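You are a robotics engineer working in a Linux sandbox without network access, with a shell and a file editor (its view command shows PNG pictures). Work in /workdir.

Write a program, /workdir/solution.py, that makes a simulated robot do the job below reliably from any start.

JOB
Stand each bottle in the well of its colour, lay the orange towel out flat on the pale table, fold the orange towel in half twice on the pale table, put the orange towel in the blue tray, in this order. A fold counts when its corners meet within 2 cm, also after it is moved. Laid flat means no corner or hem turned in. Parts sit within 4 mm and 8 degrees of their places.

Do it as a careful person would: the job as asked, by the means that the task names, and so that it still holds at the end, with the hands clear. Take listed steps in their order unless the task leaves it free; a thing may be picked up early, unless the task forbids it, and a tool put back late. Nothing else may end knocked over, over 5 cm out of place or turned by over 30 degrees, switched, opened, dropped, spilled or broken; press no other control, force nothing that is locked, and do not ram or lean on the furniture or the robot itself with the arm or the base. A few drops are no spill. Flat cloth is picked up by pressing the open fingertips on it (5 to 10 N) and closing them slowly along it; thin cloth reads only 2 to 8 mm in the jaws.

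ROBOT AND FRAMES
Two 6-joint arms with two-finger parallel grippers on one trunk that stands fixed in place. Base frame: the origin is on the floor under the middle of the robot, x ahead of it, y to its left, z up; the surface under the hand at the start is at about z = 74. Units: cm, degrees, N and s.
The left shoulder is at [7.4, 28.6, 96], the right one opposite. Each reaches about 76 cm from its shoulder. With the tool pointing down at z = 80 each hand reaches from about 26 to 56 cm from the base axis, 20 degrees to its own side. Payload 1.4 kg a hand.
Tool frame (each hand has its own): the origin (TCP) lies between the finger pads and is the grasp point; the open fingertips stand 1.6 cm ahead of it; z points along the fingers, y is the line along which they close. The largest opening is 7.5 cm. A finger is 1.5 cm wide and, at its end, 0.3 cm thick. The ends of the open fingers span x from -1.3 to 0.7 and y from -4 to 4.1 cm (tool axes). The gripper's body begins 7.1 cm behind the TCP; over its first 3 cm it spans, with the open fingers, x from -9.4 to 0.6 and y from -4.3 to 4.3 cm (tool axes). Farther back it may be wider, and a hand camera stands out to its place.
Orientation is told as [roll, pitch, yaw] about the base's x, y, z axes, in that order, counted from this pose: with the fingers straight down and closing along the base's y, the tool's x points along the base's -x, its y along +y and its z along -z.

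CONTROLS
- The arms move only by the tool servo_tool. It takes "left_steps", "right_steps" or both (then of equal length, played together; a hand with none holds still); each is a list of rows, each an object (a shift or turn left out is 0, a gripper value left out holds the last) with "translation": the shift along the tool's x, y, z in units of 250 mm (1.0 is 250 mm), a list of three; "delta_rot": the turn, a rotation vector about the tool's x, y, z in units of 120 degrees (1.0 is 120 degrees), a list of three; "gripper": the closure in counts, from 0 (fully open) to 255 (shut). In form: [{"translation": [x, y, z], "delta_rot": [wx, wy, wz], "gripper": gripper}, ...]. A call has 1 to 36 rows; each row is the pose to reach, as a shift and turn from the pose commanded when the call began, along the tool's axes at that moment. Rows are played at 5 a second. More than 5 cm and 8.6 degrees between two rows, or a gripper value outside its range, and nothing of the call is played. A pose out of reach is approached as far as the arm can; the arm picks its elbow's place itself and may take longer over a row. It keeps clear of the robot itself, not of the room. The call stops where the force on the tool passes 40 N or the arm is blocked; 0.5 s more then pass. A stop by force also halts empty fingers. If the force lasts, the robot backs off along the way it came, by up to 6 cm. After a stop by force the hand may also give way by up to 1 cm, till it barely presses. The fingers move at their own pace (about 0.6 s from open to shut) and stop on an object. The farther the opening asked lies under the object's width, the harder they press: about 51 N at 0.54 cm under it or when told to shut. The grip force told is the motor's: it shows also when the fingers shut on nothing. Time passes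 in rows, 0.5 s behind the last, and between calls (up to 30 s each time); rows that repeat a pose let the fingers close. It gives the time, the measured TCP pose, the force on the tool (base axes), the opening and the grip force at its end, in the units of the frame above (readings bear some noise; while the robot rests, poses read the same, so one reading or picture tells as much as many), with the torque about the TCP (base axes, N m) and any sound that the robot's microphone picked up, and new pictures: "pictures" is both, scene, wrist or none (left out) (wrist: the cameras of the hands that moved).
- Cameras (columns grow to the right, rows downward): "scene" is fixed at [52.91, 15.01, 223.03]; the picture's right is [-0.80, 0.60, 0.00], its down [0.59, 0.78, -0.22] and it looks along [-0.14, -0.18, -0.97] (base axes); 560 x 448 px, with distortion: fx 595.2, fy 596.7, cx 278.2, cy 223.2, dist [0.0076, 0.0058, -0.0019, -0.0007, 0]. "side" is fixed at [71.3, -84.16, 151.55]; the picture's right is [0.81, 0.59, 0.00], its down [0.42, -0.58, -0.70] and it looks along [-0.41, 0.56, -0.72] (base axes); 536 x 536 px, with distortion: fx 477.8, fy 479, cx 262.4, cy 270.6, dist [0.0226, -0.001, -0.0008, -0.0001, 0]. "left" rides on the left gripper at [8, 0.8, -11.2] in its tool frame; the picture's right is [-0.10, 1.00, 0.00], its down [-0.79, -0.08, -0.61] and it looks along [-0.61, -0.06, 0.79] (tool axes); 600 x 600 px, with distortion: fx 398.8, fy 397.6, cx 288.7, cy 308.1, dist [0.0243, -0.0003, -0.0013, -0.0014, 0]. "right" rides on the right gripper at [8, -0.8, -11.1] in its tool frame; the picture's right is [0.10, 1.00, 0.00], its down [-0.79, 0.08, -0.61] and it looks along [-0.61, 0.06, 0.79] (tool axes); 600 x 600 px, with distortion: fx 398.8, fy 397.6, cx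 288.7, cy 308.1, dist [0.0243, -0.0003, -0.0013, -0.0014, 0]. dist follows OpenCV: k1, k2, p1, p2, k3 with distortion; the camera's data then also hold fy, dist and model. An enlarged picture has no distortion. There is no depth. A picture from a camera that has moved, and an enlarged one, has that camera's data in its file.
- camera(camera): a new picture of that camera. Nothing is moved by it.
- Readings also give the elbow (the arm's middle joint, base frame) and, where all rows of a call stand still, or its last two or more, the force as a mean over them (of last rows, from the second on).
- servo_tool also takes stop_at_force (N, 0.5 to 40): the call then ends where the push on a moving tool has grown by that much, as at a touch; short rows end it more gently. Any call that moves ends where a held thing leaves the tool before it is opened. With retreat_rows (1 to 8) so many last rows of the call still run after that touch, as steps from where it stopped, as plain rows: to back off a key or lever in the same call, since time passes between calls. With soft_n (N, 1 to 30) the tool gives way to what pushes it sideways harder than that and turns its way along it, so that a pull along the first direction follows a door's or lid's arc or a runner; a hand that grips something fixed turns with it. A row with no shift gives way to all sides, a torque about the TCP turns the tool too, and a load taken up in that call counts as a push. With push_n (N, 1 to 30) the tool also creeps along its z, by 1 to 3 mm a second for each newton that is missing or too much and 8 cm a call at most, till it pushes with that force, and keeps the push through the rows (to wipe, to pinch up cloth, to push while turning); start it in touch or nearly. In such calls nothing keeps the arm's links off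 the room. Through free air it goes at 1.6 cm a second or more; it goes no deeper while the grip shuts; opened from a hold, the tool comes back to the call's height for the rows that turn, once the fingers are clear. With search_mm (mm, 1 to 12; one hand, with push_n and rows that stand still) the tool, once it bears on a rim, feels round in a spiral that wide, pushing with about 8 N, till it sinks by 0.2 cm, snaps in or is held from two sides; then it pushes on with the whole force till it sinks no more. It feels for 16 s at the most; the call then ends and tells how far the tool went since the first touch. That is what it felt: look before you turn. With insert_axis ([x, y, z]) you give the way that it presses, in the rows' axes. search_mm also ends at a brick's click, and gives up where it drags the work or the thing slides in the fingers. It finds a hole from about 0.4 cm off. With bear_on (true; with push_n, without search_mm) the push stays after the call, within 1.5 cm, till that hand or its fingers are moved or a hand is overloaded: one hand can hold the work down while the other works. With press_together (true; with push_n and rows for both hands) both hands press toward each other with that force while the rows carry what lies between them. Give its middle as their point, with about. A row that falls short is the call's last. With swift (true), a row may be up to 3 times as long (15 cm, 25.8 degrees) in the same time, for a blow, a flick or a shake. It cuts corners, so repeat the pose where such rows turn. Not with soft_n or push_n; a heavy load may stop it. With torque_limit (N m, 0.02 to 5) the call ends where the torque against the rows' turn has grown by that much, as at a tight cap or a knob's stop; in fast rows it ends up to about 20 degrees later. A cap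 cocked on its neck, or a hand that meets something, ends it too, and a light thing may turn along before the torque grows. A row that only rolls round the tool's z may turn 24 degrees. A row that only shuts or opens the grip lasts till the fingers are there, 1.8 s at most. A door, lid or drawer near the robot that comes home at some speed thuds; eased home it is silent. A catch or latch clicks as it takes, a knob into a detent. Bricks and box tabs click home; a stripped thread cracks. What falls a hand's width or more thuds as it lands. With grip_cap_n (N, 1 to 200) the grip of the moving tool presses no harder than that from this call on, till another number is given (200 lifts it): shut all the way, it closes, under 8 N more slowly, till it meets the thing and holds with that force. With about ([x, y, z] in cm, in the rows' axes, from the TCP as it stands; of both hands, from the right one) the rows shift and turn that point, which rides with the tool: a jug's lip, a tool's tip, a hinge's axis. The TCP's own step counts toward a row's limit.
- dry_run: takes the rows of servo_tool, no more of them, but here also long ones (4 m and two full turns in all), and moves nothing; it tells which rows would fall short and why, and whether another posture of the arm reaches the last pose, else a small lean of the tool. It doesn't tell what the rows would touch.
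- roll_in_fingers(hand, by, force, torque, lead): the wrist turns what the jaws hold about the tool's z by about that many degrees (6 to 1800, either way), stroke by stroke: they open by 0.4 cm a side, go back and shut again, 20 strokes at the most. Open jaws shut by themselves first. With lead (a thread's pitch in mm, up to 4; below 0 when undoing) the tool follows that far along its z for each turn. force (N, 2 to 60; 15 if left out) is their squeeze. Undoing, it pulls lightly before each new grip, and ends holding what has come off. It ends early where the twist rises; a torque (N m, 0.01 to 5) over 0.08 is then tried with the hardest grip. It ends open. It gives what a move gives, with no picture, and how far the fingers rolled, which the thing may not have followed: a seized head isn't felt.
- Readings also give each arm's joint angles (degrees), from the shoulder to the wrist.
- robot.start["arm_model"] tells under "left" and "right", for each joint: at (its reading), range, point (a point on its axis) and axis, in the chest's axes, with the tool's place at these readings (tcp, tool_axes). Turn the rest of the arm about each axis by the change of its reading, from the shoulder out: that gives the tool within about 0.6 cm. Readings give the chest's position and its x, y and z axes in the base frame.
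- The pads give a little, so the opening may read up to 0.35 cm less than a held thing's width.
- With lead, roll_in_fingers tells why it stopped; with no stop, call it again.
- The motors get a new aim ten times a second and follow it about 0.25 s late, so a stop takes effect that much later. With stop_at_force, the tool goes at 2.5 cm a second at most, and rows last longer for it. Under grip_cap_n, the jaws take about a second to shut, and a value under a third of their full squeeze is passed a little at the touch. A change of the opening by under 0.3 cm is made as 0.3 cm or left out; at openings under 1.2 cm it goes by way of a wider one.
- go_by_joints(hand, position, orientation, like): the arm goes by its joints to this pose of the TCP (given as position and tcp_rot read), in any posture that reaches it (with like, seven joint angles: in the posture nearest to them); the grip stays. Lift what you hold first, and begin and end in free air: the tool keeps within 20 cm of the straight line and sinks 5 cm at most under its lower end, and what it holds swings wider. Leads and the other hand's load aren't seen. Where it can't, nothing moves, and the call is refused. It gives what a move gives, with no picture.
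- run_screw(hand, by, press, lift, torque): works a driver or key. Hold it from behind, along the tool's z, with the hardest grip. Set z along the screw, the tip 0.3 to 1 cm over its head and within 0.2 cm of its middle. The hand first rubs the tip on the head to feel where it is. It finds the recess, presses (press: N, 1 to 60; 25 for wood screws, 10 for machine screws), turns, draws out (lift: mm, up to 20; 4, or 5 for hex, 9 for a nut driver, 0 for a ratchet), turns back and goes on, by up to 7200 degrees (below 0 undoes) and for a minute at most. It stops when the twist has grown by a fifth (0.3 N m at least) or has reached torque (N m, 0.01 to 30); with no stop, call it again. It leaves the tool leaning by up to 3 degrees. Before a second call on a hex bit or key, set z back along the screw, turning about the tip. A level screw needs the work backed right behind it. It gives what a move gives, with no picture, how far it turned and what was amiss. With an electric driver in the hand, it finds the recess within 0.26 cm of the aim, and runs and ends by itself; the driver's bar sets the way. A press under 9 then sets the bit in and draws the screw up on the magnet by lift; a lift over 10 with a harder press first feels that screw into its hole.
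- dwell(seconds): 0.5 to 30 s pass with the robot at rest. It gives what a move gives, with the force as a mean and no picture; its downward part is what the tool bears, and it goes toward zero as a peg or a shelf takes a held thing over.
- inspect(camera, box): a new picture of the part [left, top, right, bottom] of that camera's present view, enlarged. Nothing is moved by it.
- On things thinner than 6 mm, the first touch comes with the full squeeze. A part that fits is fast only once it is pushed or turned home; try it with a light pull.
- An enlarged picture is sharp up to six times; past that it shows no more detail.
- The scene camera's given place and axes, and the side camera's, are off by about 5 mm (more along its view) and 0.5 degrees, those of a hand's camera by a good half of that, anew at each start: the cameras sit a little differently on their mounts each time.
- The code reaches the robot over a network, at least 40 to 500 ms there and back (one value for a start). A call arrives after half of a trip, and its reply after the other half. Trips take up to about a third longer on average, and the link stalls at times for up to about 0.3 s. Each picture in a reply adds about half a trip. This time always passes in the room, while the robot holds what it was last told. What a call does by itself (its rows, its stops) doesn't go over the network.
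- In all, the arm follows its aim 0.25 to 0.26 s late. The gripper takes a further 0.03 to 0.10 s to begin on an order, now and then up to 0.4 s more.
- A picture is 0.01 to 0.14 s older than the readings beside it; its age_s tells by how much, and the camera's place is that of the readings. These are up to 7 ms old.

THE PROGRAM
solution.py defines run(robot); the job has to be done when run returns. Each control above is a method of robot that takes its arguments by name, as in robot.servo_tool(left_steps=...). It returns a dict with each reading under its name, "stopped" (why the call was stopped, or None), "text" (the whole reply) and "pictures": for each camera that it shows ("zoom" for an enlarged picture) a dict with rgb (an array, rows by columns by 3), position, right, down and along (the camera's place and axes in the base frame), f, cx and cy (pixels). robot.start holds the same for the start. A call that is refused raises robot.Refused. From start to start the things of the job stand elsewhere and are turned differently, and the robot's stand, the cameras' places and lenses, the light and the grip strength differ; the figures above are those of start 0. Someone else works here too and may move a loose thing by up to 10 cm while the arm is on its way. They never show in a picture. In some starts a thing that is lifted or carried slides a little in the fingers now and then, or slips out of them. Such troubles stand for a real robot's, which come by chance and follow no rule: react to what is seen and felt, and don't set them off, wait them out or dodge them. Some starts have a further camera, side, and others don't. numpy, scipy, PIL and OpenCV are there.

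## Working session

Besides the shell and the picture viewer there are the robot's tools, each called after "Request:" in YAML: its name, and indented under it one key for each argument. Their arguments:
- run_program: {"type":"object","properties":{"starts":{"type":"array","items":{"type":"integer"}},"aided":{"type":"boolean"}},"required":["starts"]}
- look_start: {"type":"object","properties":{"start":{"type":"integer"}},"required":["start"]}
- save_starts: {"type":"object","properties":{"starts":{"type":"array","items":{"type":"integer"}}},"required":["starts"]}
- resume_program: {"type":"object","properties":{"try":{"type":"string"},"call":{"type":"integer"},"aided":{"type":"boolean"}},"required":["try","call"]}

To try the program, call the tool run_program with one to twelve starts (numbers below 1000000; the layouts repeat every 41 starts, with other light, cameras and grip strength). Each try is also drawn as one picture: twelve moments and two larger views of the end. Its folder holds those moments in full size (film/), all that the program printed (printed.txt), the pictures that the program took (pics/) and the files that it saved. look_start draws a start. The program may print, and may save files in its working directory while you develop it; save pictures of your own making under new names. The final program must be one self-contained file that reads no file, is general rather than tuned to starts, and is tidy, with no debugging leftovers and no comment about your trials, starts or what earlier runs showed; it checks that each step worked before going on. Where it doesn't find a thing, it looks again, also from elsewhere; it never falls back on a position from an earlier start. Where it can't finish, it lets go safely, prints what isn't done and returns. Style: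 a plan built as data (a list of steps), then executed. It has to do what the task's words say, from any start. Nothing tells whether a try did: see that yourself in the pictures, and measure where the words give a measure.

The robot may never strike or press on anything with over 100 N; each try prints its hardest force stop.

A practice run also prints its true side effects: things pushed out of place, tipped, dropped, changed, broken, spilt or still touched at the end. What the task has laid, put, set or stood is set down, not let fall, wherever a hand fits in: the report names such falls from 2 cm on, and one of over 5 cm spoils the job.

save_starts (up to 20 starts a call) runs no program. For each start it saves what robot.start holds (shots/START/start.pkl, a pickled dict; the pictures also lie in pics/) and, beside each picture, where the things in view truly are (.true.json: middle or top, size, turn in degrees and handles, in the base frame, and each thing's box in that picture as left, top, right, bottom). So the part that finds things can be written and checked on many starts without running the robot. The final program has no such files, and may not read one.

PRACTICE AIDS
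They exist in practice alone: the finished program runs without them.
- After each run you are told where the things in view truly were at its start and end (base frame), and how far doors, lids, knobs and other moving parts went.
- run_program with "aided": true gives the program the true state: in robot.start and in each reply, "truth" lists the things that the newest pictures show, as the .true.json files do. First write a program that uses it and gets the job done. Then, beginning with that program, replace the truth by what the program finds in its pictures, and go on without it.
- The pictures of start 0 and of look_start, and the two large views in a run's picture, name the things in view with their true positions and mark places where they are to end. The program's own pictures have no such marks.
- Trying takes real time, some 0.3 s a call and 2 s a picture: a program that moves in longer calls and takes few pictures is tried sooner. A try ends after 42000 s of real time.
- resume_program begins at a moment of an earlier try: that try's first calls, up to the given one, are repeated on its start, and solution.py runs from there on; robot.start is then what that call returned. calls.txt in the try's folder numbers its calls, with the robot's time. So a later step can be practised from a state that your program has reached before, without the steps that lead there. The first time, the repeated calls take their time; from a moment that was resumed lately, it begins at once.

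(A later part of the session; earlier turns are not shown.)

View /workdir/viz/a.jpg

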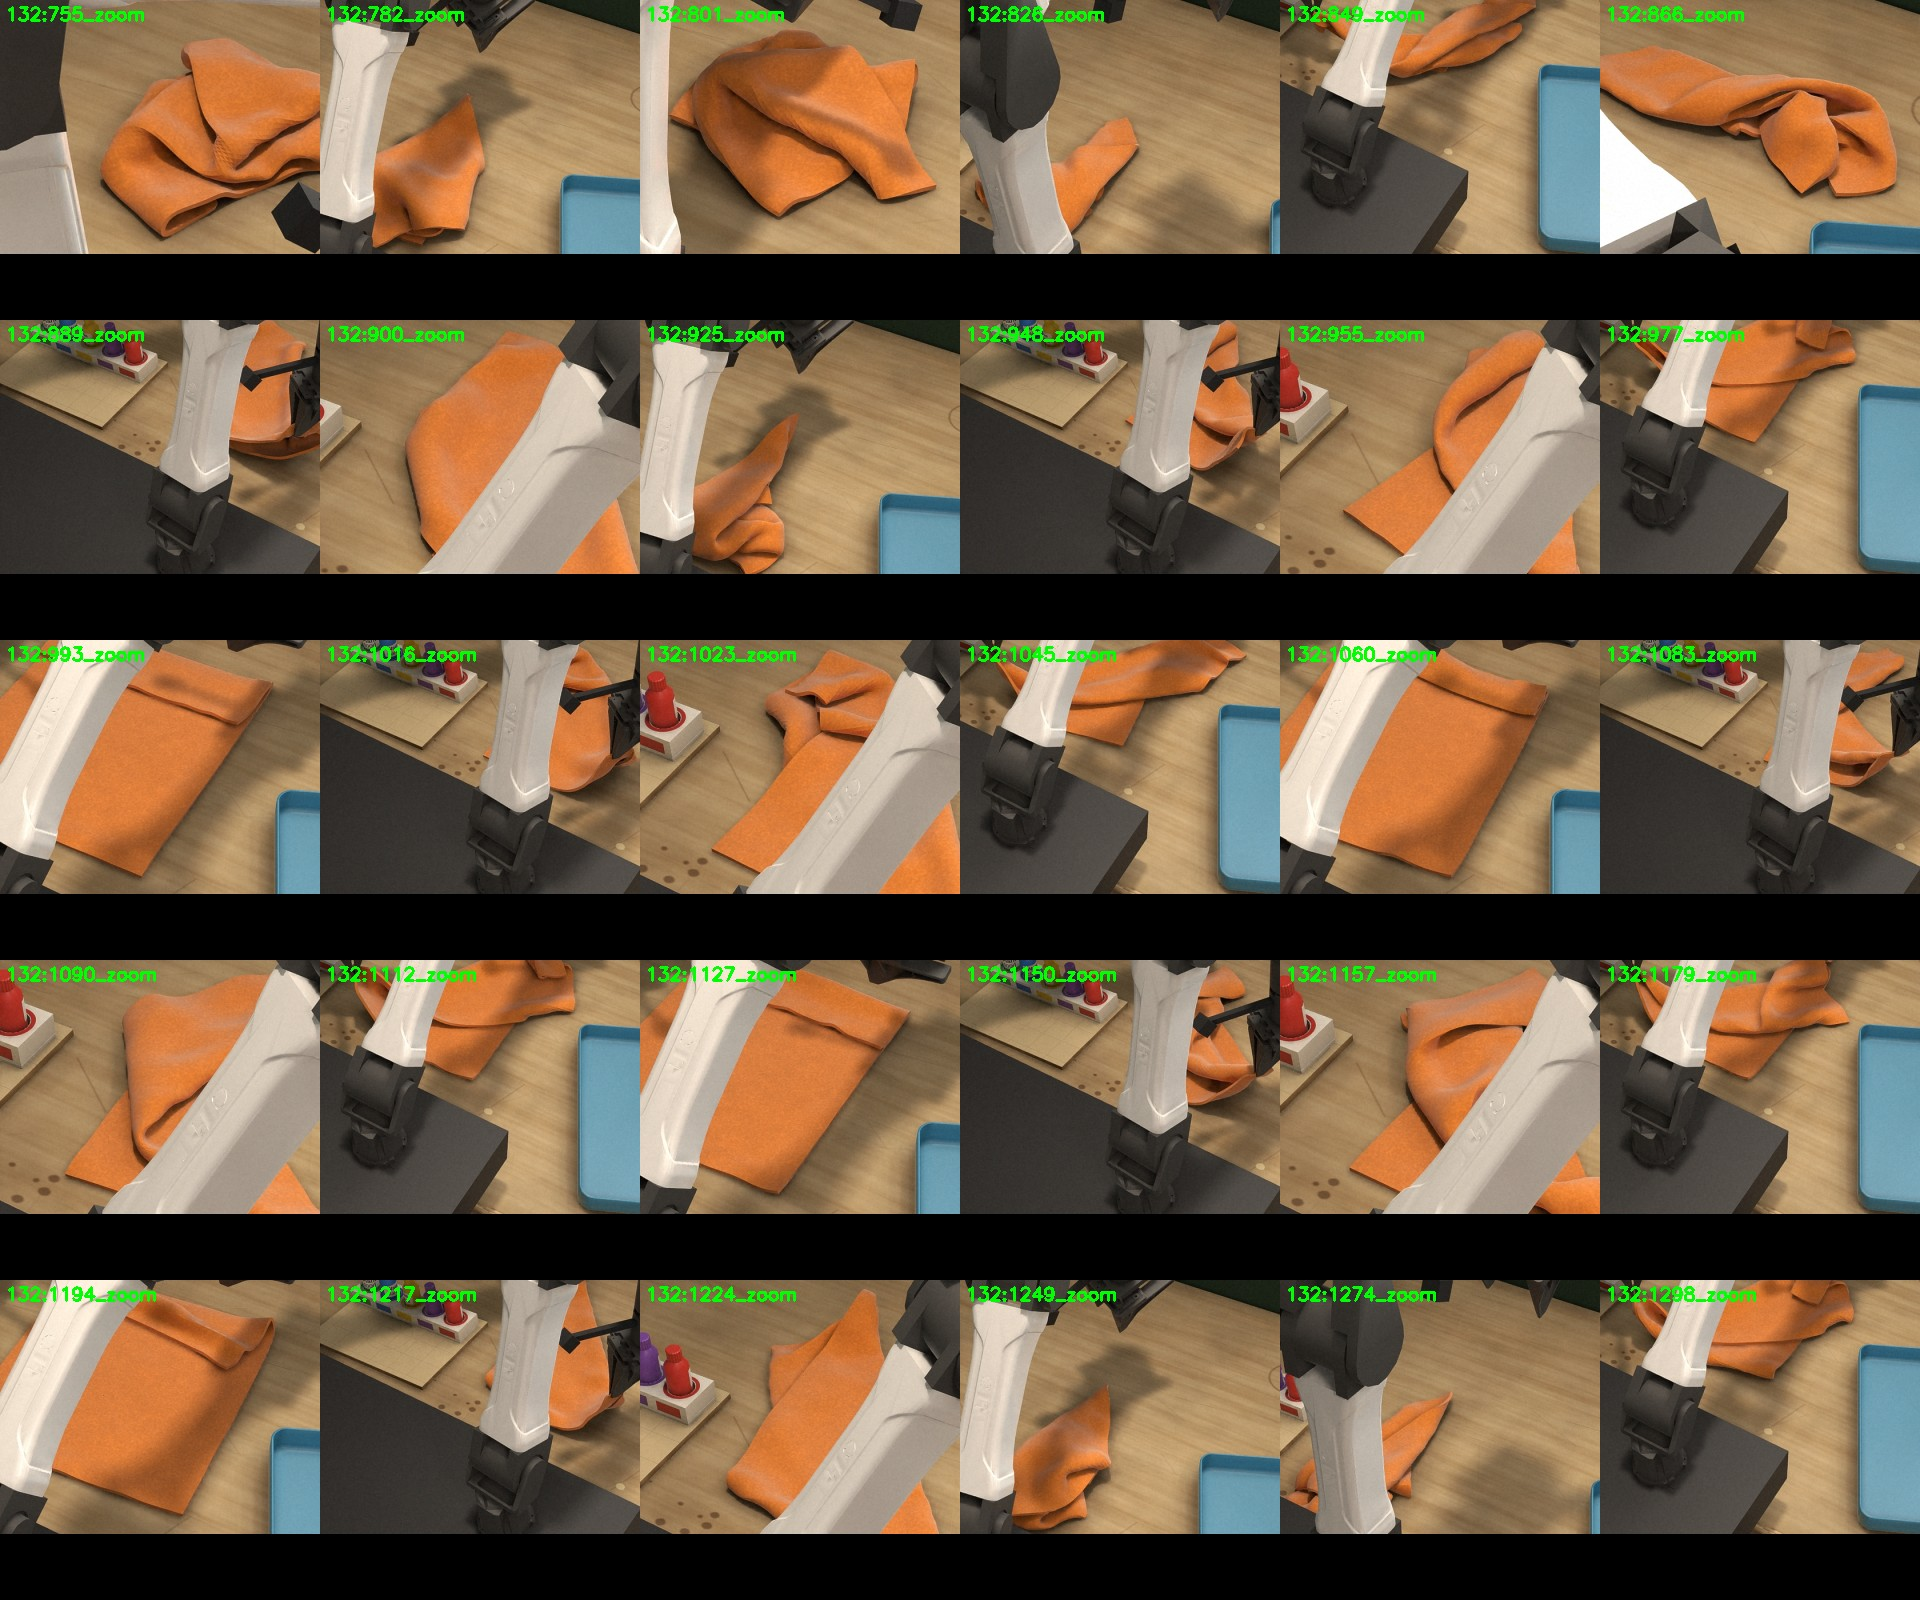

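```bash
cd /workdir && grep -v '#dbg' src/p2_reach.py; grep -n "def view_of" -B2 -A22 src/*.py | grep -E "^src/p" | cut -d- -f3- | head -40; grep -n "def views_from_elsewhere" src/p*.py
```

```text
# ---------------------------------------------------------------- reaching past things

# berth is the further room that a hand's bulk leaves, as its shape is known less well than the fingers'.
Box = namedtuple("Box", "pose half rounding berth", defaults=[0.0])


def ball(centre, radius):
    return Box(Pose(centre, np.eye(3)), np.zeros(3), radius)


def box_distance(box, points):
    over = np.abs(local(box.pose, points)) - box.half
    return norm(np.maximum(over, 0)) + np.minimum(over.max(-1), 0) - box.rounding


# The plate that bears the arms, the mast between them, and the unseen corner behind the left one.
OWN_BODY = [Box(frame([0, 0, 82.5], 0), np.array([16.7, 60, 3.7]), 0),
            Box(frame([-6, 0, 125], 0), np.array([4, 3, 40]), 2),
            Box(frame([-20, 46, 120], 0), np.array([20, 6, 30]), 0)]
ARM_RADIUS = 4.6
# Distance from the fingertip, and the finger's breadth and thickness there.
FINGER_SHAPE = [(0.15, 1.5, 0.3), (1, 1.9, 0.45), (2, 2.4, 0.7), (3, 3.5, 1), (4, 4.8, 1.4),
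                (5.5, 7, 2.2)]
# Balls (x, y, z, radius) for the gripper's body, its motor, the wrist and the camera.
HAND_BULK = ([(x, y, -7.4, 1.5) for x in (-0.8, -4.4, -8) for y in (-3.1, 0, 3.1)]
             + [(-4.4, 0, -11.5, 3.3), (*WRIST, 3.5), (4, 0, -11.5, 1.5), (8.9, 0, -12.3, 2.3)])
# A few large balls for the room that the hands leave each other.
HAND_ROOM = [(0, 0, -1, 3.5), (-4.8, 0, -7.5, 8.3), (*WRIST, 4), (8.9, 0, -12.3, 4.2)]


def hand_balls(opening=None):
    """Balls that stand for a hand; without an opening, for shut fingers and only coarsely."""
    if opening is None:
        return [(0, 0, 0.6, 1), (-1, 0, -3, 2.2)] + HAND_BULK
    return [(0.7 - thick / 2 - share * (broad - thick), side * (opening + thick) / 2,
             FINGERTIP[2] - back, thick / 2) for back, broad, thick in FINGER_SHAPE
            for share in (0, 0.5, 1) for side in (-1, 1)] + HAND_BULK


def arm_balls(hand, poses, balls):
    """Centres and radii of a hand's balls in these poses, and of seven more for the forearm."""
    balls = np.array(balls, float)
    elbow, end, motor, _ = skeleton(hand, inverse(hand, poses))
    centres = poses.p[..., None, :] + balls[:, :3] @ np.swapaxes(poses.R, -1, -2)
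    return (np.concatenate([centres, motor[..., None, :], np.linspace(end, elbow, 6, axis=-2)], -2),
            np.r_[balls[:, 3], [3.8] * 7])


def clearance(hand, poses, obstacles, opening=None, other=None):
    """For each pose, the least gap to the table, the obstacles, the robot and the other hand."""
    centres, radii = arm_balls(hand, poses, hand_balls(opening))
    bulk = np.arange(len(radii), 0, -1) <= 7 + len(HAND_BULK)
    gaps = [box_distance(box, centres) - radii - box.berth * bulk for box in OWN_BODY + obstacles]
    gaps.append((centres[..., 2] - TABLE_Z - radii)[..., bulk])
    near = centres[..., :-7, :] - shoulder(hand)
    for link in (centres[..., -1:, :] - shoulder(hand), -10 * UP):
        share = np.clip((near * link).sum(-1) / (link * link).sum(-1), 0, 1)
        gaps.append(norm(near - share[..., None] * link) - ARM_RADIUS - radii[:-7])
    if other is not None:
        centres, radii = arm_balls(hand, poses, HAND_ROOM)
        others, sizes = arm_balls(opposite(hand), other, HAND_ROOM)
        gaps.append((norm(centres[..., None, :] - others) - sizes).min(-1) - radii)
    return np.min([gap.min(-1) for gap in gaps], axis=0)


def opposite(hand):
    return "right" if hand == "left" else "left"


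def tightness(gap):
    return np.where(gap > 0.15, 5 * np.clip(1 - gap / 2.5, 0, 1) ** 2, np.inf)


def awkwardness(rig, hand, poses, obstacles, opening=None, other=None):
    """A cost for each pose that rises near obstacles and the joints' ends, to infinity."""
    slack = rig.arms[hand].slack(poses) - 2 * rig.declined
    if rig.declined:
        obstacles = obstacles + [OWN_BODY[0]._replace(rounding=1.5 + 0.7 * rig.declined)]
    cost = np.where(slack > 1.5, 4 * np.clip(1 - slack / 14, 0, 1) ** 2, np.inf)
    fit = np.isfinite(cost)
    if fit.any():
        cost[fit] += tightness(clearance(hand, chosen(poses, fit), obstacles, opening, other))
    return cost


def swing(hand, a, b, count):
    """Waypoints from pose a to pose b, with all joints turning evenly."""
    return [forward(hand, q)
            for q in np.linspace(inverse(hand, a), inverse(hand, b), count + 1)[1:]]


def route(rig, hand, goal, obstacles):
    """Six waypoints that take a raised hand to a raised goal, clear of the obstacles."""
    arm = rig.arms[hand]
    straight = arm.between(arm.aim, goal, np.arange(1, 7) / 6)
    ends = inverse(hand, stacked([arm.aim, goal]))
    ways = [swing(hand, arm.aim, goal, 6), [chosen(straight, k) for k in range(6)]]
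    for facing in (-20 * HANDS[hand], ends[:, 0].mean()):
        ahead = forward(hand, [facing, 12, 96, 62, 0, ends[:, 5].mean()])
        ways.append(swing(hand, arm.aim, ahead, 3) + swing(hand, ahead, goal, 3))

    def risk(way):
        poses = stacked([pose for a, b in zip([arm.aim] + way, way) for pose in swing(hand, a, b, 2)])
        room = np.minimum(clearance(hand, poses, obstacles, arm.opening),
                          3 + poses.p[:, 2] - min(arm.aim.p[2], goal.p[2], TRAVEL_Z + 3))
        return round(np.sum(np.maximum(1.5 - room, 0) ** 3))

    return min(ways, key=risk)


def approach(rig, goals, obstacles, **options):
    """Take raised hands to raised goals: together, or else one after the other, or else back again."""
    def ways(hands):
        return {hand: route(rig, hand, goals[hand], obstacles) for hand in hands}

    def astray(hand):
        return norm(rig.arms[hand].pose.p - goals[hand].p) > 2

    starts = {hand: rig.arms[hand].aim for hand in goals}
    stopped = rig.move(ways(goals), **options)
    if stopped == OUT_OF_REACH:
        for hand in (*goals, *goals):
            stopped = rig.move(ways([hand]), **options)
    for hand in filter(astray, goals):
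        stopped = stopped or rig.move({hand: [goals[hand]]}, **options)
    if stopped or any(map(astray, goals)):
        for hand, start in starts.items():
            rig.move({hand: route(rig, hand, start, obstacles)})
        raise Trouble(stopped or "the arms are in each other's way")


def descend(rig, hand, goal, tolerance):
    """Ease a hand straight down to its goal."""
    above = rig.arms[hand].pose.p[2] - goal.p[2]
    if above > 2:
        rig.go(hand, *(shifted(goal, z * UP) for z in (0.6 * above, 1.2, 0)))
    rig.settle(hand, goal, tolerance)


def raise_hands(rig, obstacles, hands=tuple(HANDS)):
    """Draw low hands up to the height at which they pass over everything."""
    ways = {}
    for hand in hands:
        arm = rig.arms[hand]
        if arm.joints[3] < FOREARM_BEND:
            rig.bend_elbow(hand)
        rise = TRAVEL_Z - placed(arm.aim, FINGERTIP)[2]
        if rise > 1:
            shift = at_height(combinations((-6, -3, 0, 3, 6), (-6, -3, 0, 3, 6)).T, rise)
            turns = np.tile(arm.aim.R, (len(shift), 1, 1))
            cost = norm(shift[:, :2]) + sum(np.minimum(awkwardness(
                rig, hand, Pose(arm.aim.p + share * shift, turns), obstacles, arm.opening), 30)
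                for share in (0.3, 0.6, 1))
            ways[hand] = [shifted(arm.aim, shift[cost.argmin()])]
    if ways and rig.move(ways):
        for hand, way in ways.items():
            rig.move({hand: way})


# Joint angles that hold an arm folded back, over the robot's own plate or stretched out aside.
# The first ones make way best.
RESTING = {"left": [(-6, -55, 135, -60, 0, 0)] + [(facing, -3, 103, 70, 0, 0) for facing in (-60, -85)],
           "right": [(facing, -3, 103, 70, 0, 0) for facing in (-50, -90, -115)] + [(-35, 38, 62, 60, 0, 0)]}


def make_way(rig, hand, obstacles):
    """Rest a raised hand on its own side, unless it is there already."""
    if HANDS[hand] * rig.arms[hand].pose.p[1] < 25:
        approach(rig, {hand: forward(hand, RESTING[hand][0])}, obstacles)


def hidden_by(hand, pose, eye, points):
    """Which points an arm in this pose hides from the eye."""
    centres, radii = arm_balls(hand, pose, hand_balls())
    centres = np.vstack([centres, np.linspace(centres[-1], shoulder(hand), 6)]) - eye
    widths = np.arcsin(np.minimum((np.r_[radii, [ARM_RADIUS] * 6] + 1.5) / norm(centres), 1))
    return (unit(points - eye) @ unit(centres).T > np.cos(widths)).any(-1)


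def behind_arms(rig, points):
    return np.any([hidden_by(hand, arm.pose, rig.scene.pose.p, points)
                   for hand, arm in rig.arms.items()], axis=0)


def clear_view(rig, points, obstacles, hands=tuple(HANDS)):
    """Rest those arms that hide any of these points from the scene camera; they must be raised."""
    ways = {}
    for hand in hands:
        now = inverse(hand, rig.arms[hand].aim)
        best = min([now] + RESTING[hand], key=lambda q: 1e-4 * np.abs(now - q).max()
                   + hidden_by(hand, forward(hand, q), rig.scene.pose.p, points).mean())
        if best is not now:
            ways[hand] = route(rig, hand, forward(hand, best), obstacles)
    if ways:
        rig.travel(ways)




src/p5_bottles.py:29:def view_of(rig, room, points):
    """A scene view of some points, with the arms out of the way."""
    raise_hands(rig, room.obstacles())
    clear_view(rig, points[points[:, 0] > 16], room.obstacles())
    return rig.look(points)


def views_from_elsewhere(rig, room):
    """Views of the table from each hand's camera, as its raised arm swings in from its own side."""
    raise_hands(rig, room.obstacles())
    for hand, side in HANDS.items():
        make_way(rig, opposite(hand), room.obstacles())
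        for facing in (20, -15, -50):
            pose = forward(hand, [side * facing, -12, 100, 72, 0, 0])
            if clearance(hand, pose, room.obstacles()) > 2:
                approach(rig, {hand: pose}, room.obstacles(), rest=1)
                yield rig.hand_view(hand)


def first_found(find, *series):
    """What find makes of the first view that serves, in one series of views after the other."""
    reason = None
    for view in itertools.chain(*series):
src/p5_bottles.py:36:def views_from_elsewhere(rig, room):
```

```bash
cd /workdir; sed -n 100,200p src/p1_base.py | grep -v '#dbg'; cat runs/090_start59/printed.txt | tail -12; python3 dev/t1.py 090 59; python3 dev/t1.py 089 59
```

```text
def frame(origin, facing):
    return Pose(np.asarray(origin, float), turn("z", facing))


def shifted(pose, by):
    return Pose(pose.p + by, pose.R)


def placed(pose, points):
    return pose.p + np.asarray(points, float) @ pose.R.T


def chosen(poses, index):
    return Pose(poses.p[index], poses.R[index])


def stacked(poses):
    return Pose(*map(np.array, zip(*poses)))


def local(pose, points):
    return (points - pose.p) @ pose.R


def circle(radius, z=0.0, count=24):
    return radius * heading(np.arange(count) * 360 / count) + z * UP


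def rectangle(length, width):
    return np.array([[1, 1, 0], [-1, 1, 0], [-1, -1, 0], [1, -1, 0]]) * [length / 2, width / 2, 0]


# ---------------------------------------------------------------- arm model

def shoulder(hand):
    return np.array([6.0, 30.0 * HANDS[hand], 96.0])


def skeleton(hand, q):
    """The elbow, the forearm's end, the wrist's motor and the tool's pose at joint angles q."""
    pitch = q[..., 1] + q[..., 2] + q[..., 3] - 180
    out = heading(q[..., 0])

    def link(length, degrees):
        a = np.radians(degrees)[..., None]
        return length * (np.sin(a) * out + np.cos(a) * UP)

    elbow = shoulder(hand) + 2 * out + link(UPPER_ARM, q[..., 1])
    end = elbow + link(FOREARM, q[..., 1] + q[..., 2] - FOREARM_BEND)
    wrist = end - link(WRIST_LINK, pitch)
    R = (turn_by(q[..., :1] * UP) @ turn_by(np.multiply.outer(pitch, [0, 1, 0]))
         @ turn_by(q[..., 4:5] * [1, 0, 0]) @ turn_by(q[..., 5:] * UP) @ FINGERS_DOWN)
    return elbow, end, wrist + link(6.3, pitch + 90), Pose(wrist - R @ WRIST, R)


def forward(hand, q):
    return skeleton(hand, np.asarray(q, float))[3]


def inverse(hand, pose):
    """Joint angles for a pose; one that is too far away gives a straight elbow."""
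    w = pose.p + pose.R @ WRIST - shoulder(hand)
    swing = bearing(w)
    M = turn_by(-swing[..., None] * UP) @ pose.R @ FINGERS_DOWN
    pitch = np.arctan2(M[..., 0, 2], M[..., 2, 2])
    tilt = -np.arcsin(np.clip(M[..., 1, 2], -1, 1))
    roll = np.arctan2(M[..., 1, 0], M[..., 1, 1])
    r = norm(w[..., :2]) + WRIST_LINK * np.sin(pitch) - 2
    z = w[..., 2] + WRIST_LINK * np.cos(pitch)
    cosine = (r * r + z * z - UPPER_ARM ** 2 - FOREARM ** 2) / (2 * UPPER_ARM * FOREARM)
    bend = np.arccos(np.clip(cosine, -1, 1))
    lift = np.arctan2(r, z) - np.arctan2(FOREARM * np.sin(bend), UPPER_ARM + FOREARM * np.cos(bend))
    bend = bend + np.radians(FOREARM_BEND)
    return np.degrees(np.stack(
        [np.radians(swing), lift, bend, np.pi + pitch - lift - bend, tilt, roll], -1))


def joint_slack(q):
    """Degrees left before the first joint comes to its end; below 0 is out of reach."""
    return np.minimum(np.minimum(q - JOINT_RANGE[:, 0], JOINT_RANGE[:, 1] - q).min(-1),
                      WRIST_OVER_ELBOW + q[..., 2] - q[..., 3])


def joint_errors(q, errors):
    """True minus read joint angles: six zero offsets, and the sag of four joints."""
    lift, fore, pitch, tilt = np.radians(
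        [q[..., 1], q[..., 1] + q[..., 2] - FOREARM_BEND, q[..., 1:4].sum(-1) - 180, q[..., 4]])
    lever = np.sin(fore) - 0.35 * np.sin(pitch)
    load = np.stack([0 * lift, (np.sin(lift) + lever) / 2, lever, -np.sin(pitch),
                     -np.sin(tilt) * np.cos(pitch), 0 * lift], -1)
    return errors[:6] + load * np.r_[0, errors[6:10], 0]


# Six joint offsets, four sags, and the shift and turn of the hand camera on its mount.
USUAL_ERRORS = np.r_[np.zeros(6), 0, 0.45, 0.55, 0.13, np.zeros(6)]
ERROR_SPREAD = np.r_[1.2, 0.7, 0.9, 2, 2, 2, [0.25] * 4, [0.22] * 3, [0.25] * 3]


class Arm:
lay the towel out flat: no tip of the towel is in reach
lay the towel out flat: out of reach
lay the towel out flat: out of reach
lay the towel out flat: out of reach
lay the towel out flat: out of reach
lay the towel out flat: out of reach
lay the towel out flat: out of reach
lay the towel out flat: out of reach
lay the towel out flat: out of reach
lay the towel out flat: out of reach
lay the towel out flat: no tip of the towel is in reach
capped
090_start59 b !stopped in row 3 (left hand): th b b !the purple bottle does not go in b !stopped in row 4 (left hand): th b b b b b FLAT@381[247] L44 S16 L40 L47 !no tip of the towel is in reach FLAT@590[332] !the hanging towel's end is out o FLAT@643[355] L24 L45 !out of reach FLAT@784[416] !stopped in row 3 (left hand): th FLAT@811[432] L43 L49 S23 shake FLAT@995[506] L41 !a pinch missed the cloth, or a l FLAT@1090[546] L29 L52 S25 shake FLAT@1258[610] L50 !no tip of the towel is in reach FLAT@1355[651] L50 S25 shake FLAT@1452[689] L51 !no tip of the towel is in reach FLAT@1528[719] L49 S25 shake FLAT@1627[757] L51 !no tip of the towel is in reach FLAT@1692[786] L39 L48 S21 shake FLAT@1859[851] draw_ FLAT@1903[869] L50 !no tip of the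 towel is in reach FLAT@1977[899] L46 !no tip of the towel is in reach FLAT@2049[928] !out of reach FLAT@2076[943] !out of reach FLAT@2098[958] !out of reach FLAT@2120[974] !out of reach FLAT@2143[990] !out of reach FLAT@2166[1006] !out of reach FLAT@2189[1022] !out of reach FLAT@2212[1038] !out of reach FLAT@2234[1054] !out of reach FLAT@2257[1070] L50 !no tip of  END 2348 

089_start59 b !the red bottle does not go into !there is no place to put the red !there is no place to put the red !there is no place to put the red b b b !the red bottle is not where it w b !the green bottle is not where it b b !the blue bottle does not go into !there is no place to put the blu !there is no place to put the blu !there is no place to put the blu b !the blue bottle cannot be made o !there is no place to put the blu !there is no place to put the blu !there is no place to put the blu b !the red bottle lies where no han !there is no place to put the blu !there is no place to put the blu !there is no place to put the blu b !the red bottle lies where no han !there is no place to put the blu !there is no place to put the blu !there is no place to put the blu b !the blue bottle cannot be made o !there is no place to put the blu !there is no place to put the blu !there is no place to put the blu b !stopped in row 6 (left hand): th b !the green bottle lies where no h b !the red bottle lies where no han b !the red bottle is not where it w b !the blue bottle is not in sight b !the blue bott END 1505 
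```

```bash
cd /workdir && cat > dev/cams.py <<'E'
import sys,glob,json; sys.path.insert(0,'/workdir/dev')
from sol import *
cams={}
for f in glob.glob('/workdir/runs/*/pics/000_scene.json')+glob.glob('/workdir/shots/*/pics/000_scene.json'):
    s=f.split('/')[3]; s=int(s.split('start')[-1]); 
    import os
    cams[s]=(np.array(json.load(open(f))['position']),os.path.exists(f.replace('scene','side')))
if __name__=='__main__':
    pts=Grid((24,-30),(69,0),1.5).points().reshape(-1,3)
    out=[]
    for s,(eye,side) in cams.items():
        h={hand:[hidden_by(hand,forward(hand,q),eye,pts).mean() for q in RESTING[hand]] for hand in HANDS}
        out.append((min(h['right'])+min(h['left']),s,eye,side,h))
    print(len(out))
    for o in sorted(out,key=lambda o:-o[0])[:24]: print('%.3f'%o[0],o[1],o[2].round(),o[3],np.round(o[4]['right'],2),np.round(o[4]['left'],2))
E
python3 dev/cams.py
```

```text
104
0.670 132 [-33. -67. 162.] True [0.67 0.93 0.72 0.74] [0. 0. 0.]
0.138 59 [-33. -94. 192.] True [0.79 0.48 0.14 0.73] [0. 0. 0.]
0.000 6 [ 71.  14. 193.] True [0. 0. 0. 0.] [0. 0. 0.]
0.000 8 [ 48.  29. 220.] True [0. 0. 0. 0.] [0. 0. 0.]
0.000 4 [ 27. -24. 201.] True [0. 0. 0. 0.] [0. 0. 0.]
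0.000 2 [ 58.  18. 191.] True [0. 0. 0. 0.] [0. 0. 0.]
0.000 13 [ 42. -18. 195.] True [0. 0. 0. 0.] [0. 0. 0.]
0.000 0 [ 53.  15. 223.] True [0. 0. 0. 0.] [0. 0. 0.]
0.000 16 [ 74.  -3. 189.] True [0. 0. 0. 0.] [0. 0. 0.]
0.000 7 [ 70. -26. 189.] True [0. 0. 0. 0.] [0. 0. 0.]
0.000 10 [ 74. -23. 190.] True [0. 0. 0. 0.] [0. 0. 0.]
0.000 11 [ 45.  10. 197.] True [0. 0. 0. 0.] [0. 0. 0.]
0.000 31 [ 42.  -5. 224.] True [0. 0. 0. 0.] [0. 0. 0.]
0.000 1 [ 54.   1. 228.] True [0. 0. 0. 0.] [0. 0. 0.]
0.000 96 [ 75. -37. 212.] True [0. 0. 0. 0.] [0. 0. 0.]
0.000 131 [ 42.   6. 225.] True [0. 0. 0. 0.] [0. 0. 0.]
0.000 55 [ 53.   3. 185.] True [0. 0. 0. 0.] [0. 0. 0.]
0.000 73 [ 67. -12. 191.] True [0. 0. 0. 0.] [0. 0. 0.]
0.000 3 [ 48.  -4. 198.] True [0. 0. 0. 0.] [0. 0. 0.]
0.000 111 [ 72. -12. 184.] True [0. 0. 0. 0.] [0. 0. 0.]
0.000 105 [ 68. -12. 189.] True [0. 0. 0. 0.] [0. 0. 0.]
0.000 5 [ 51. -45. 222.] True [0. 0. 0. 0.] [0. 0. 0.]
0.000 9 [ 77.  -1. 222.] True [0. 0. 0. 0.] [0. 0. 0.]
0.000 128 [ 57.   8. 226.] True [0. 0. 0. 0.] [0. 0. 0.]
```

```bash
cd /workdir && python3 - <<'E'
import sys,glob,json; sys.path.insert(0,'/workdir/dev')
from cams import *
print(sum(s for _,s in cams.values()),len(cams),[k for k,(e,s) in cams.items() if not s])
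P=np.array([e for e,_ in cams.values()]); print(np.sort(P[:,0]).round()[:8], np.sort(P[:,1]).round()[:8],np.sort(P[:,2]).round()[:8])
for r in ('094_start132','090_start59','094_start131','094_start133','094_start134','094_start135'):
    try: d=json.load(open(f'/workdir/runs/{r}/pics/000_side.json')); print(r,d['position'],d['along'],d['f'])
    except Exception as e: print(r,'none')
E
grep -n "JOINT_RANGE =" -A2 src/p1_base.py; grep -n '"scene"\|\.scene' src/p*.py | grep -v '#dbg' | cut -c1-170
python3 - <<'E'
import cv2,numpy as np
ims=[cv2.resize(cv2.imread(f'/workdir/runs/{r}/pics/000_{c}.png'),None,fx=1.3,fy=1.3) for r in ('094_start132','090_start59') for c in ('scene','side')]
o=np.zeros((1400,1480,3),np.uint8)
for k,i in enumerate(ims): o[700*(k//2):700*(k//2)+i.shape[0],740*(k%2):740*(k%2)+i.shape[1]]=i
cv2.imwrite('/workdir/viz/a.jpg',o)
E
```

```text
104 104 []
[-33. -33.  -4.  18.  27.  29.  32.  34.] [-94. -67. -46. -45. -37. -32. -31. -31.] [162. 183. 184. 185. 185. 186. 186. 187.]
094_start132 [75.17, -87.79, 162.27] [-0.3801, 0.4931, -0.7825] 450.6
090_start59 [33.04, -4.46, 199.0] [-0.0565, -0.0773, -0.9954] 463.0
094_start131 [85.29, -82.07, 139.01] [-0.5236, 0.5921, -0.6126] 498.1
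094_start133 [83.22, -63.86, 173.19] [-0.3995, 0.3521, -0.8465] 454.5
094_start134 [71.64, -89.61, 158.67] [-0.3273, 0.5557, -0.7642] 455.6
094_start135 [89.39, -71.57, 152.48] [-0.5135, 0.4756, -0.7142] 504.1
27:JOINT_RANGE = np.array([[-140, 140], [-88, 118], [20, 175], [-88, 88], [-88, 88], [-118, 118]])
28-# The wrist follows only while it is bent by no more than this beyond the elbow.
29-WRIST_OVER_ELBOW = 39.0
src/p1_base.py:380:        self.scene = View.of(robot.start["pictures"]["scene"])
src/p1_base.py:381:        self.balance = {camera: np.ones(3) for camera in ("scene", *HANDS)}
src/p1_base.py:398:        px = self.scene.pixel(points)
src/p1_base.py:399:        size = np.array(self.scene.rgb.shape[1::-1])
src/p1_base.py:403:            picture = self.call("camera", camera="scene")["pictures"]["scene"]
src/p1_base.py:406:            picture = self.call("inspect", camera="scene", box=box)["pictures"]["zoom"]
src/p1_base.py:408:        view.pose, view.balance = self.scene.pose, self.balance["scene"]
src/p2_reach.py:181:    return np.any([hidden_by(hand, arm.pose, rig.scene.pose.p, points)
src/p2_reach.py:191:                   + hidden_by(hand, forward(hand, q), rig.scene.pose.p, points).mean())
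src/p3_calibrate.py:114:    rig.balance["scene"] = WOOD / np.mean(colours, axis=0)
src/p3_calibrate.py:145:    rig.scene.pose = recharted(rig.scene.pose, change)
```

View /workdir/viz/a.jpg

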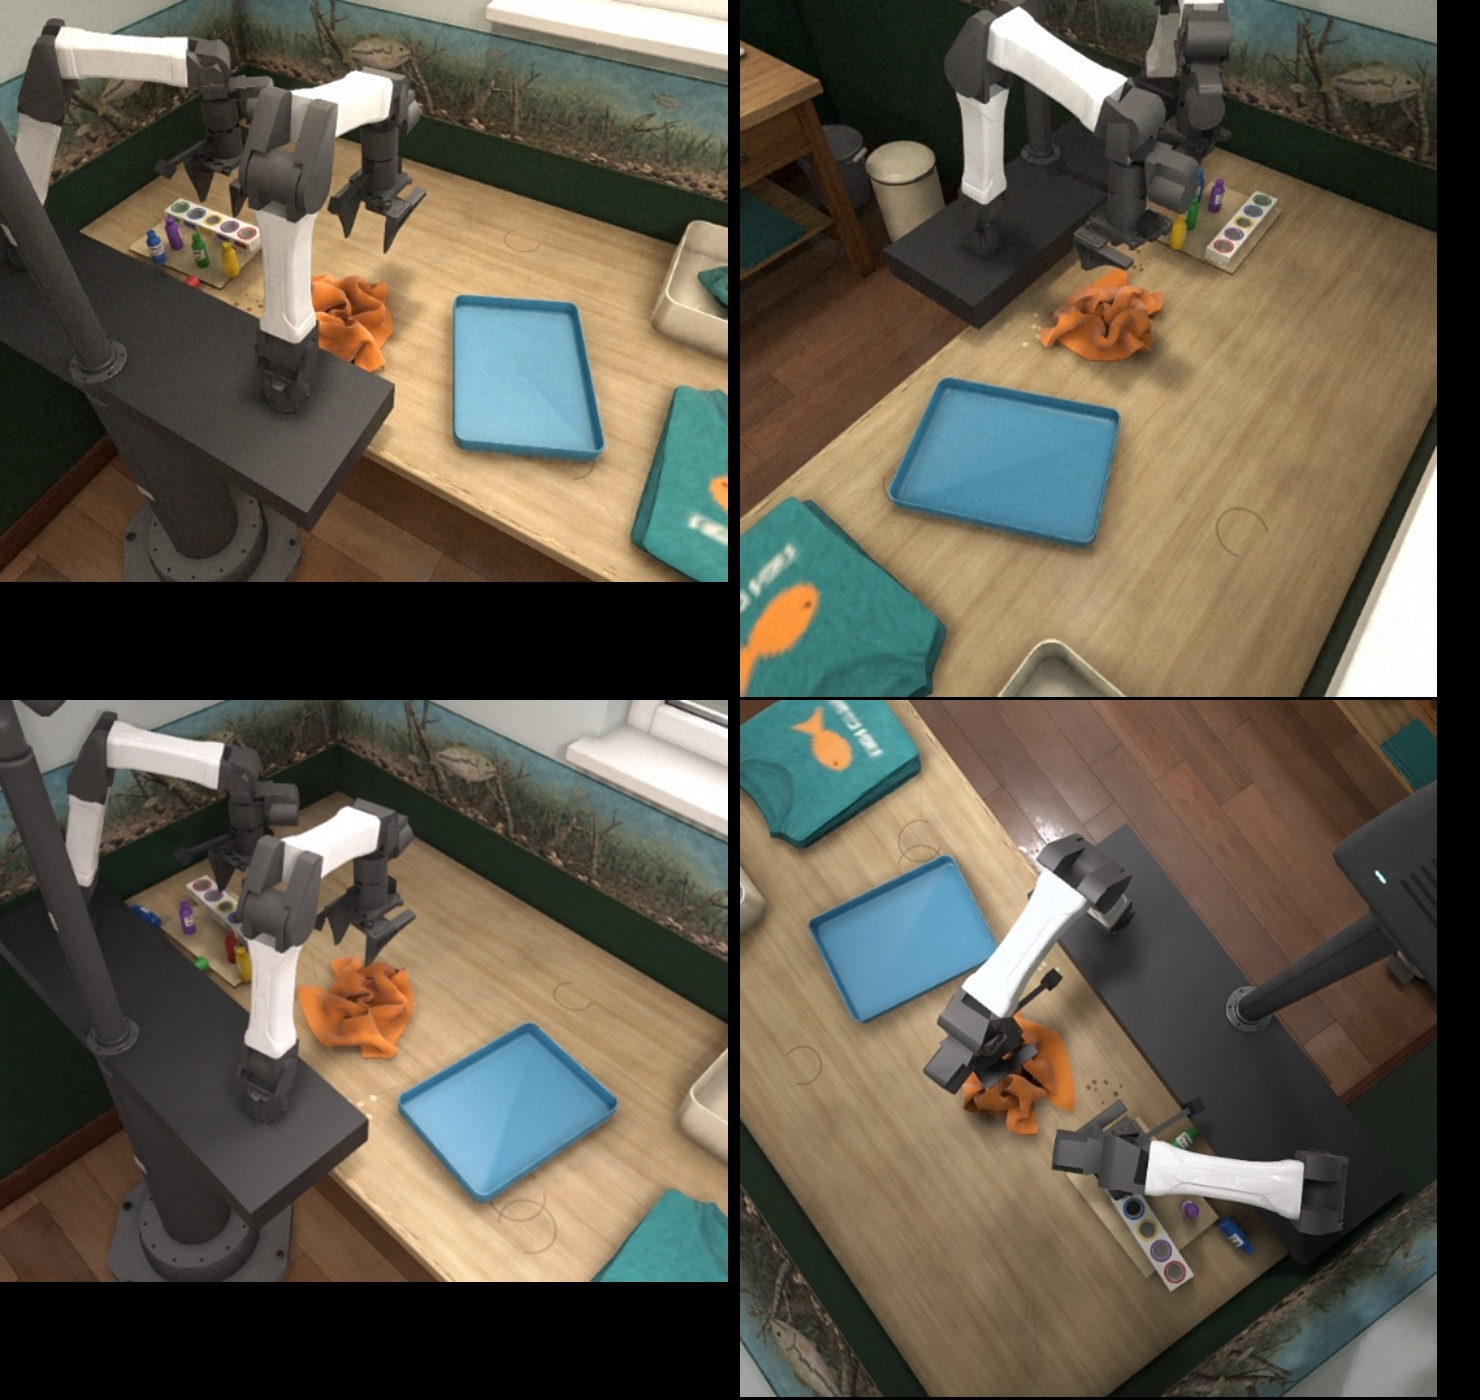

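```bash
cd /workdir && sed -n 60,150p src/p3_calibrate.py | grep -v '#dbg'; sed -n 1,28p src/p5_bottles.py | grep -v '#dbg'; sed -n 48,100p src/p5_bottles.py | grep -v '#dbg'; grep -n -i "scene" src/p*.py src/dbg.py | cut -c1-150; cat dev/build.py
```

```text
        if H is None or agree.sum() < max(8 + 20 * share, share * len(pairs)):
            return None
        pairs = pairs[agree[:, 0] > 0]

        def misfit(change):
            rays = (pairs[:, 0] - view.pose.p) @ turn_by(change[3:]).T
            eye = view.pose.p + change[:3]
            miss = eye + rays * (TABLE_Z - eye[2]) / rays[:, 2:] - pairs[:, 1]
            return np.r_[miss[:, :2].ravel() / 0.04, change / [1, 1, 1, 3, 3, 3]]

        change = least_squares(misfit, np.zeros(6), loss="soft_l1").x
        view.pose = Pose(view.pose.p + change[:3], turn_by(change[3:]) @ view.pose.R)
    return view.pose


def recharted(pose, change):
    """A pose after the chart is shifted, turned and scaled (in per cent) on the table."""
    middle, R = np.array([45.0, 0.0, TABLE_Z]), turn("z", change[2])
    return Pose(middle + (pose.p - middle) @ R.T * (1 + change[3] / 100) + at_height(change, 0),
                R @ pose.R)


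def fit_errors(rig, sightings):
    """Set the arms' errors from (read tool pose, seen camera pose) pairs; gives the chart's."""
    known = {hand: [stacked(poses) for poses in zip(*pairs)]
             for hand, pairs in sightings.items() if pairs}

    def misfit(values):
        terms = [values[:4] / [1.8, 1.8, 1.3, 0.6]]
        for (hand, arm), errors in zip(rig.arms.items(), values[4:].reshape(2, -1)):
            terms.append((errors - USUAL_ERRORS) / ERROR_SPREAD)
            if hand in known:
                model = arm.camera_pose(known[hand][0], errors)
                seen = recharted(known[hand][1], values[:4])
                miss = np.c_[(seen.p - model.p) / 0.1,
                             turn_vector(seen.R @ model.R.transpose(0, 2, 1)) / 0.22]
                terms.append((miss / (1 + (norm(miss)[:, None] / 6) ** 2) ** 0.3).ravel())
        return np.concatenate(terms)

    values = np.concatenate([np.zeros(4)] + [arm.errors for arm in rig.arms.values()])
    values = least_squares(misfit, values, max_nfev=15).x
    for arm, errors in zip(rig.arms.values(), values[4:].reshape(2, -1)):
        arm.errors = errors
    return values[:4]


def chart_table(rig):
    """The grain of the table as the scene camera sees it."""
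    tiles = [wood_grain(rig.look_around(np.array([x, y, TABLE_Z]), 24))
             for x, y in itertools.product((38, 66), (-15, 22))]
    colours = [colour for _, _, colour in tiles if colour is not None]
    if not colours:
        raise Trouble("the table is not in the picture")
    rig.balance["scene"] = WOOD / np.mean(colours, axis=0)
    cover = np.maximum(sum(bare.astype(int) for _, bare, _ in tiles), 1)
    return (sum(grain for grain, _, _ in tiles) / cover).astype(np.float32)


def calibrate(rig, room):
    """Find how the arms and the cameras truly lie, and the cameras' colour casts."""
    rig.travel({hand: [Pose(np.clip(arm.aim.p, [0, -30, 96], [60, 30, 130]), arm.aim.R)]
                for hand, arm in rig.arms.items()})
    clear_view(rig, Grid((26, -30), (70, 35), 6).points(), [])
    chart = chart_table(rig)
    sightings, colours = {hand: [] for hand in HANDS}, {hand: [] for hand in HANDS}
    change = np.zeros(4)
    for visit, (reach, inward, z, lean, spin) in enumerate(2 * CALIBRATION_STATIONS):
        again = visit >= len(CALIBRATION_STATIONS)
        if again and min(map(len, sightings.values())) >= 4:
            break
        approach(rig, {hand: Pose(at_height(shoulder(hand) + (reach + 2 * again)
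                                            * heading(-side * inward), z),
                                  attitude(-side * inward, lean) @ turn("z", -side * spin))
                       for hand, side in HANDS.items()}, [], opening=0.0, rest=1)
        for hand, arm in rig.arms.items():
            view = rig.hand_view(hand)
            view.pose = recharted(view.pose, -change)
            seen = locate_camera(chart, view)
            if seen is not None and norm(turn_vector(seen.R @ view.pose.R.T)) < 12:
                sightings[hand].append((arm.read, seen))
                colours[hand].append(wood_grain(view, 45)[2])
        change = fit_errors(rig, sightings)
    if min(map(len, sightings.values())) < 2:
        raise Trouble("the hand cameras could not be matched to the scene camera")
    rig.scene.pose = recharted(rig.scene.pose, change)
    for hand in HANDS:
        rig.balance[hand] = WOOD / np.median(colours[hand], axis=0)
    room.calibrated = True


# ---------------------------------------------------------------- bottles

BOTTLE_SQUEEZE = 40
PAD = np.array([0.0, 0.0, 0.8])
YAWS = np.arange(0, 360, 15)

# The hand, the tool's pose in the bottle's frame, the jaws' opening and where the bottle goes.
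Transfer = namedtuple("Transfer", "hand grip opening place")
Held = namedtuple("Held", "hand colour grip")


def joined(a, b):
    """Pose b, given in the frame of pose a, in the base frame."""
    return Pose(a.p + (a.R @ b.p[..., None])[..., 0], a.R @ b.R)


def inverted(pose):
    return Pose(-pose.p @ pose.R, pose.R.T)


def grip_at(height, R):
    return Pose(height * UP - R @ PAD, R)


def aloft(pose):
    return Pose(at_height(pose.p, TRAVEL_Z + 2.5), pose.R)


def first_found(find, *series):
    """What find makes of the first view that serves, in one series of views after the other."""
    reason = None
    for view in itertools.chain(*series):
        try:
            return find(view)
        except Trouble as trouble:
            reason = reason or trouble
    raise Trouble(reason)


def closer_views_of_holder(rig, room):
    if room.holder:
        yield view_of(rig, room, room.holder.pose.p + circle(21))
    for view in views_from_elsewhere(rig, room):
        with contextlib.suppress(Trouble):
            yield view_of(rig, room, find_holder(view).pose.p + circle(21))
            yield view


def search_table(rig, room):
    """Find the wall and the towel; gives points that take in the bottles and their holder."""
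    clear_view(rig, Grid((17, -15), (55, 55), 4).points(), room.obstacles())
    view, points = rig.look(TABLE.corners()), TABLE.points()
    room.wall = room.wall or find_wall(view)

    def where(mask):
        return points[morph(mask_from_above(view, mask, TABLE), cv2.MORPH_OPEN, 2)][::7]

    room.cloth = where(coloured(view, "orange") & broad_patches(view, "orange"))
    white = (norm(tint(view)) < 0.12) & (view.rgb[..., 1] * view.balance[1] > 100)
    things = where(np.any([coloured(view, colour) for colour in COLOURS] + [white], axis=0)
                   & ~broad_patches(view, "pale blue"))
    things = things[np.all((things[:, :2] > [16, -35]) & (things[:, :2] < 72), axis=1)
                    & (local(room.wall, things)[:, 1] < -0.8) & ~behind_arms(rig, things)]
    return (things[:, None] + circle(5, count=8)).reshape(-1, 3) if len(things) else BENCH.corners()


def survey_bench(rig, room):
    """Find the holder, the board and the bottles; empty hands look for those that the scene view lacks."""
    raise_hands(rig, room.obstacles())
    if len(room.bottles) < len(COLOURS):
        extent = search_table(rig, room)
    else:
        extent = np.vstack([bottle.p + circle(11, count=8) for bottle in room.bottles.values()]
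                           + [placed(room.holder.pose, rectangle(34, 16)), placed(room.board, rectangle(34, 27))])
    view = view_of(rig, room, extent)
    room.holder = first_found(find_holder, [view], closer_views_of_holder(rig, room))
    room.board, room.bottles = find_board(rig.look_around(room.holder.pose.p, 28), room.holder), {}
    for view in itertools.chain([view], views_from_elsewhere(rig, room)):
        for colour in COLOURS:
src/p1_base.py:4:The arms are first calibrated against the scene camera, using the grain of the table.
src/p1_base.py:380:        self.scene = View.of(robot.start["pictures"]["scene"])
src/p1_base.py:381:        self.balance = {camera: np.ones(3) for camera in ("scene", *HANDS)}
src/p1_base.py:397:        """An enlarged scene picture that takes in these points."""
src/p1_base.py:398:        px = self.scene.pixel(points)
src/p1_base.py:399:        size = np.array(self.scene.rgb.shape[1::-1])
src/p1_base.py:403:            picture = self.call("camera", camera="scene")["pictures"]["scene"]
src/p1_base.py:406:            picture = self.call("inspect", camera="scene", box=box)["pictures"]["zoom"]
src/p1_base.py:408:        view.pose, view.balance = self.scene.pose, self.balance["scene"]
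src/p1_base.py:409:        dbg_view(self, view, "scene")  #dbg
src/p2_reach.py:181:    return np.any([hidden_by(hand, arm.pose, rig.scene.pose.p, points)
src/p2_reach.py:186:    """Rest those arms that hide any of these points from the scene camera; they must be raised."""
src/p2_reach.py:191:                   + hidden_by(hand, forward(hand, q), rig.scene.pose.p, points).mean())
src/p3_calibrate.py:108:    """The grain of the table as the scene camera sees it."""
src/p3_calibrate.py:114:    rig.balance["scene"] = WOOD / np.mean(colours, axis=0)
src/p3_calibrate.py:144:        raise Trouble("the hand cameras could not be matched to the scene camera")
src/p3_calibrate.py:145:    rig.scene.pose = recharted(rig.scene.pose, change)
src/p4_see.py:49:    """Where a scene view shows more of a colour than a bottle has, with a margin."""
src/p5_bottles.py:30:    """A scene view of some points, with the arms out of the way."""
src/p5_bottles.py:88:    """Find the holder, the board and the bottles; empty hands look for those that the scene view lacks."""
src/dbg.py:32:    pickle.dump(dict(errors={h: a.errors for h, a in rig.arms.items()}, scene=tuple(rig.scene.pose), balance=rig.balance), open('cal.pkl
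import sys,glob,re
src=''.join(open(f).read() for f in sorted(glob.glob('/workdir/src/p[0-9]*.py')))
if sys.argv[1:]==['final']:
    src=''.join(l for l in src.splitlines(True) if not l.rstrip().endswith('#dbg')).rstrip()+'\n'
else:
    open('/workdir/dev/sol.py','w').write(src+'\nimport sys\ndef dbg(*a):\n    if VERBOSE: print(*a)\nVERBOSE=False\ndef dbg_img(*a): pass\ndef dbg_view(*a): pass\ndef dbg_move(*a): pass\nPICS=False\n_true_towel=tuple\ndbg_lowest=dbg_cap=dbg_hold=dbg_side=dbg_towel=dbg_move\ndef truth(n): return None\ndef save_cal(r): pass\nnp.set_printoptions(precision=2,suppress=True,linewidth=200)\n')
    src+=open('/workdir/src/dbg.py').read()
    for t in sys.argv[1:]: src+=open(f'/workdir/src/{t}.py').read()
compile(src,'solution.py','exec')
open('/workdir/solution.py','w').write(src);print(len(src.splitlines()),'lines')
```

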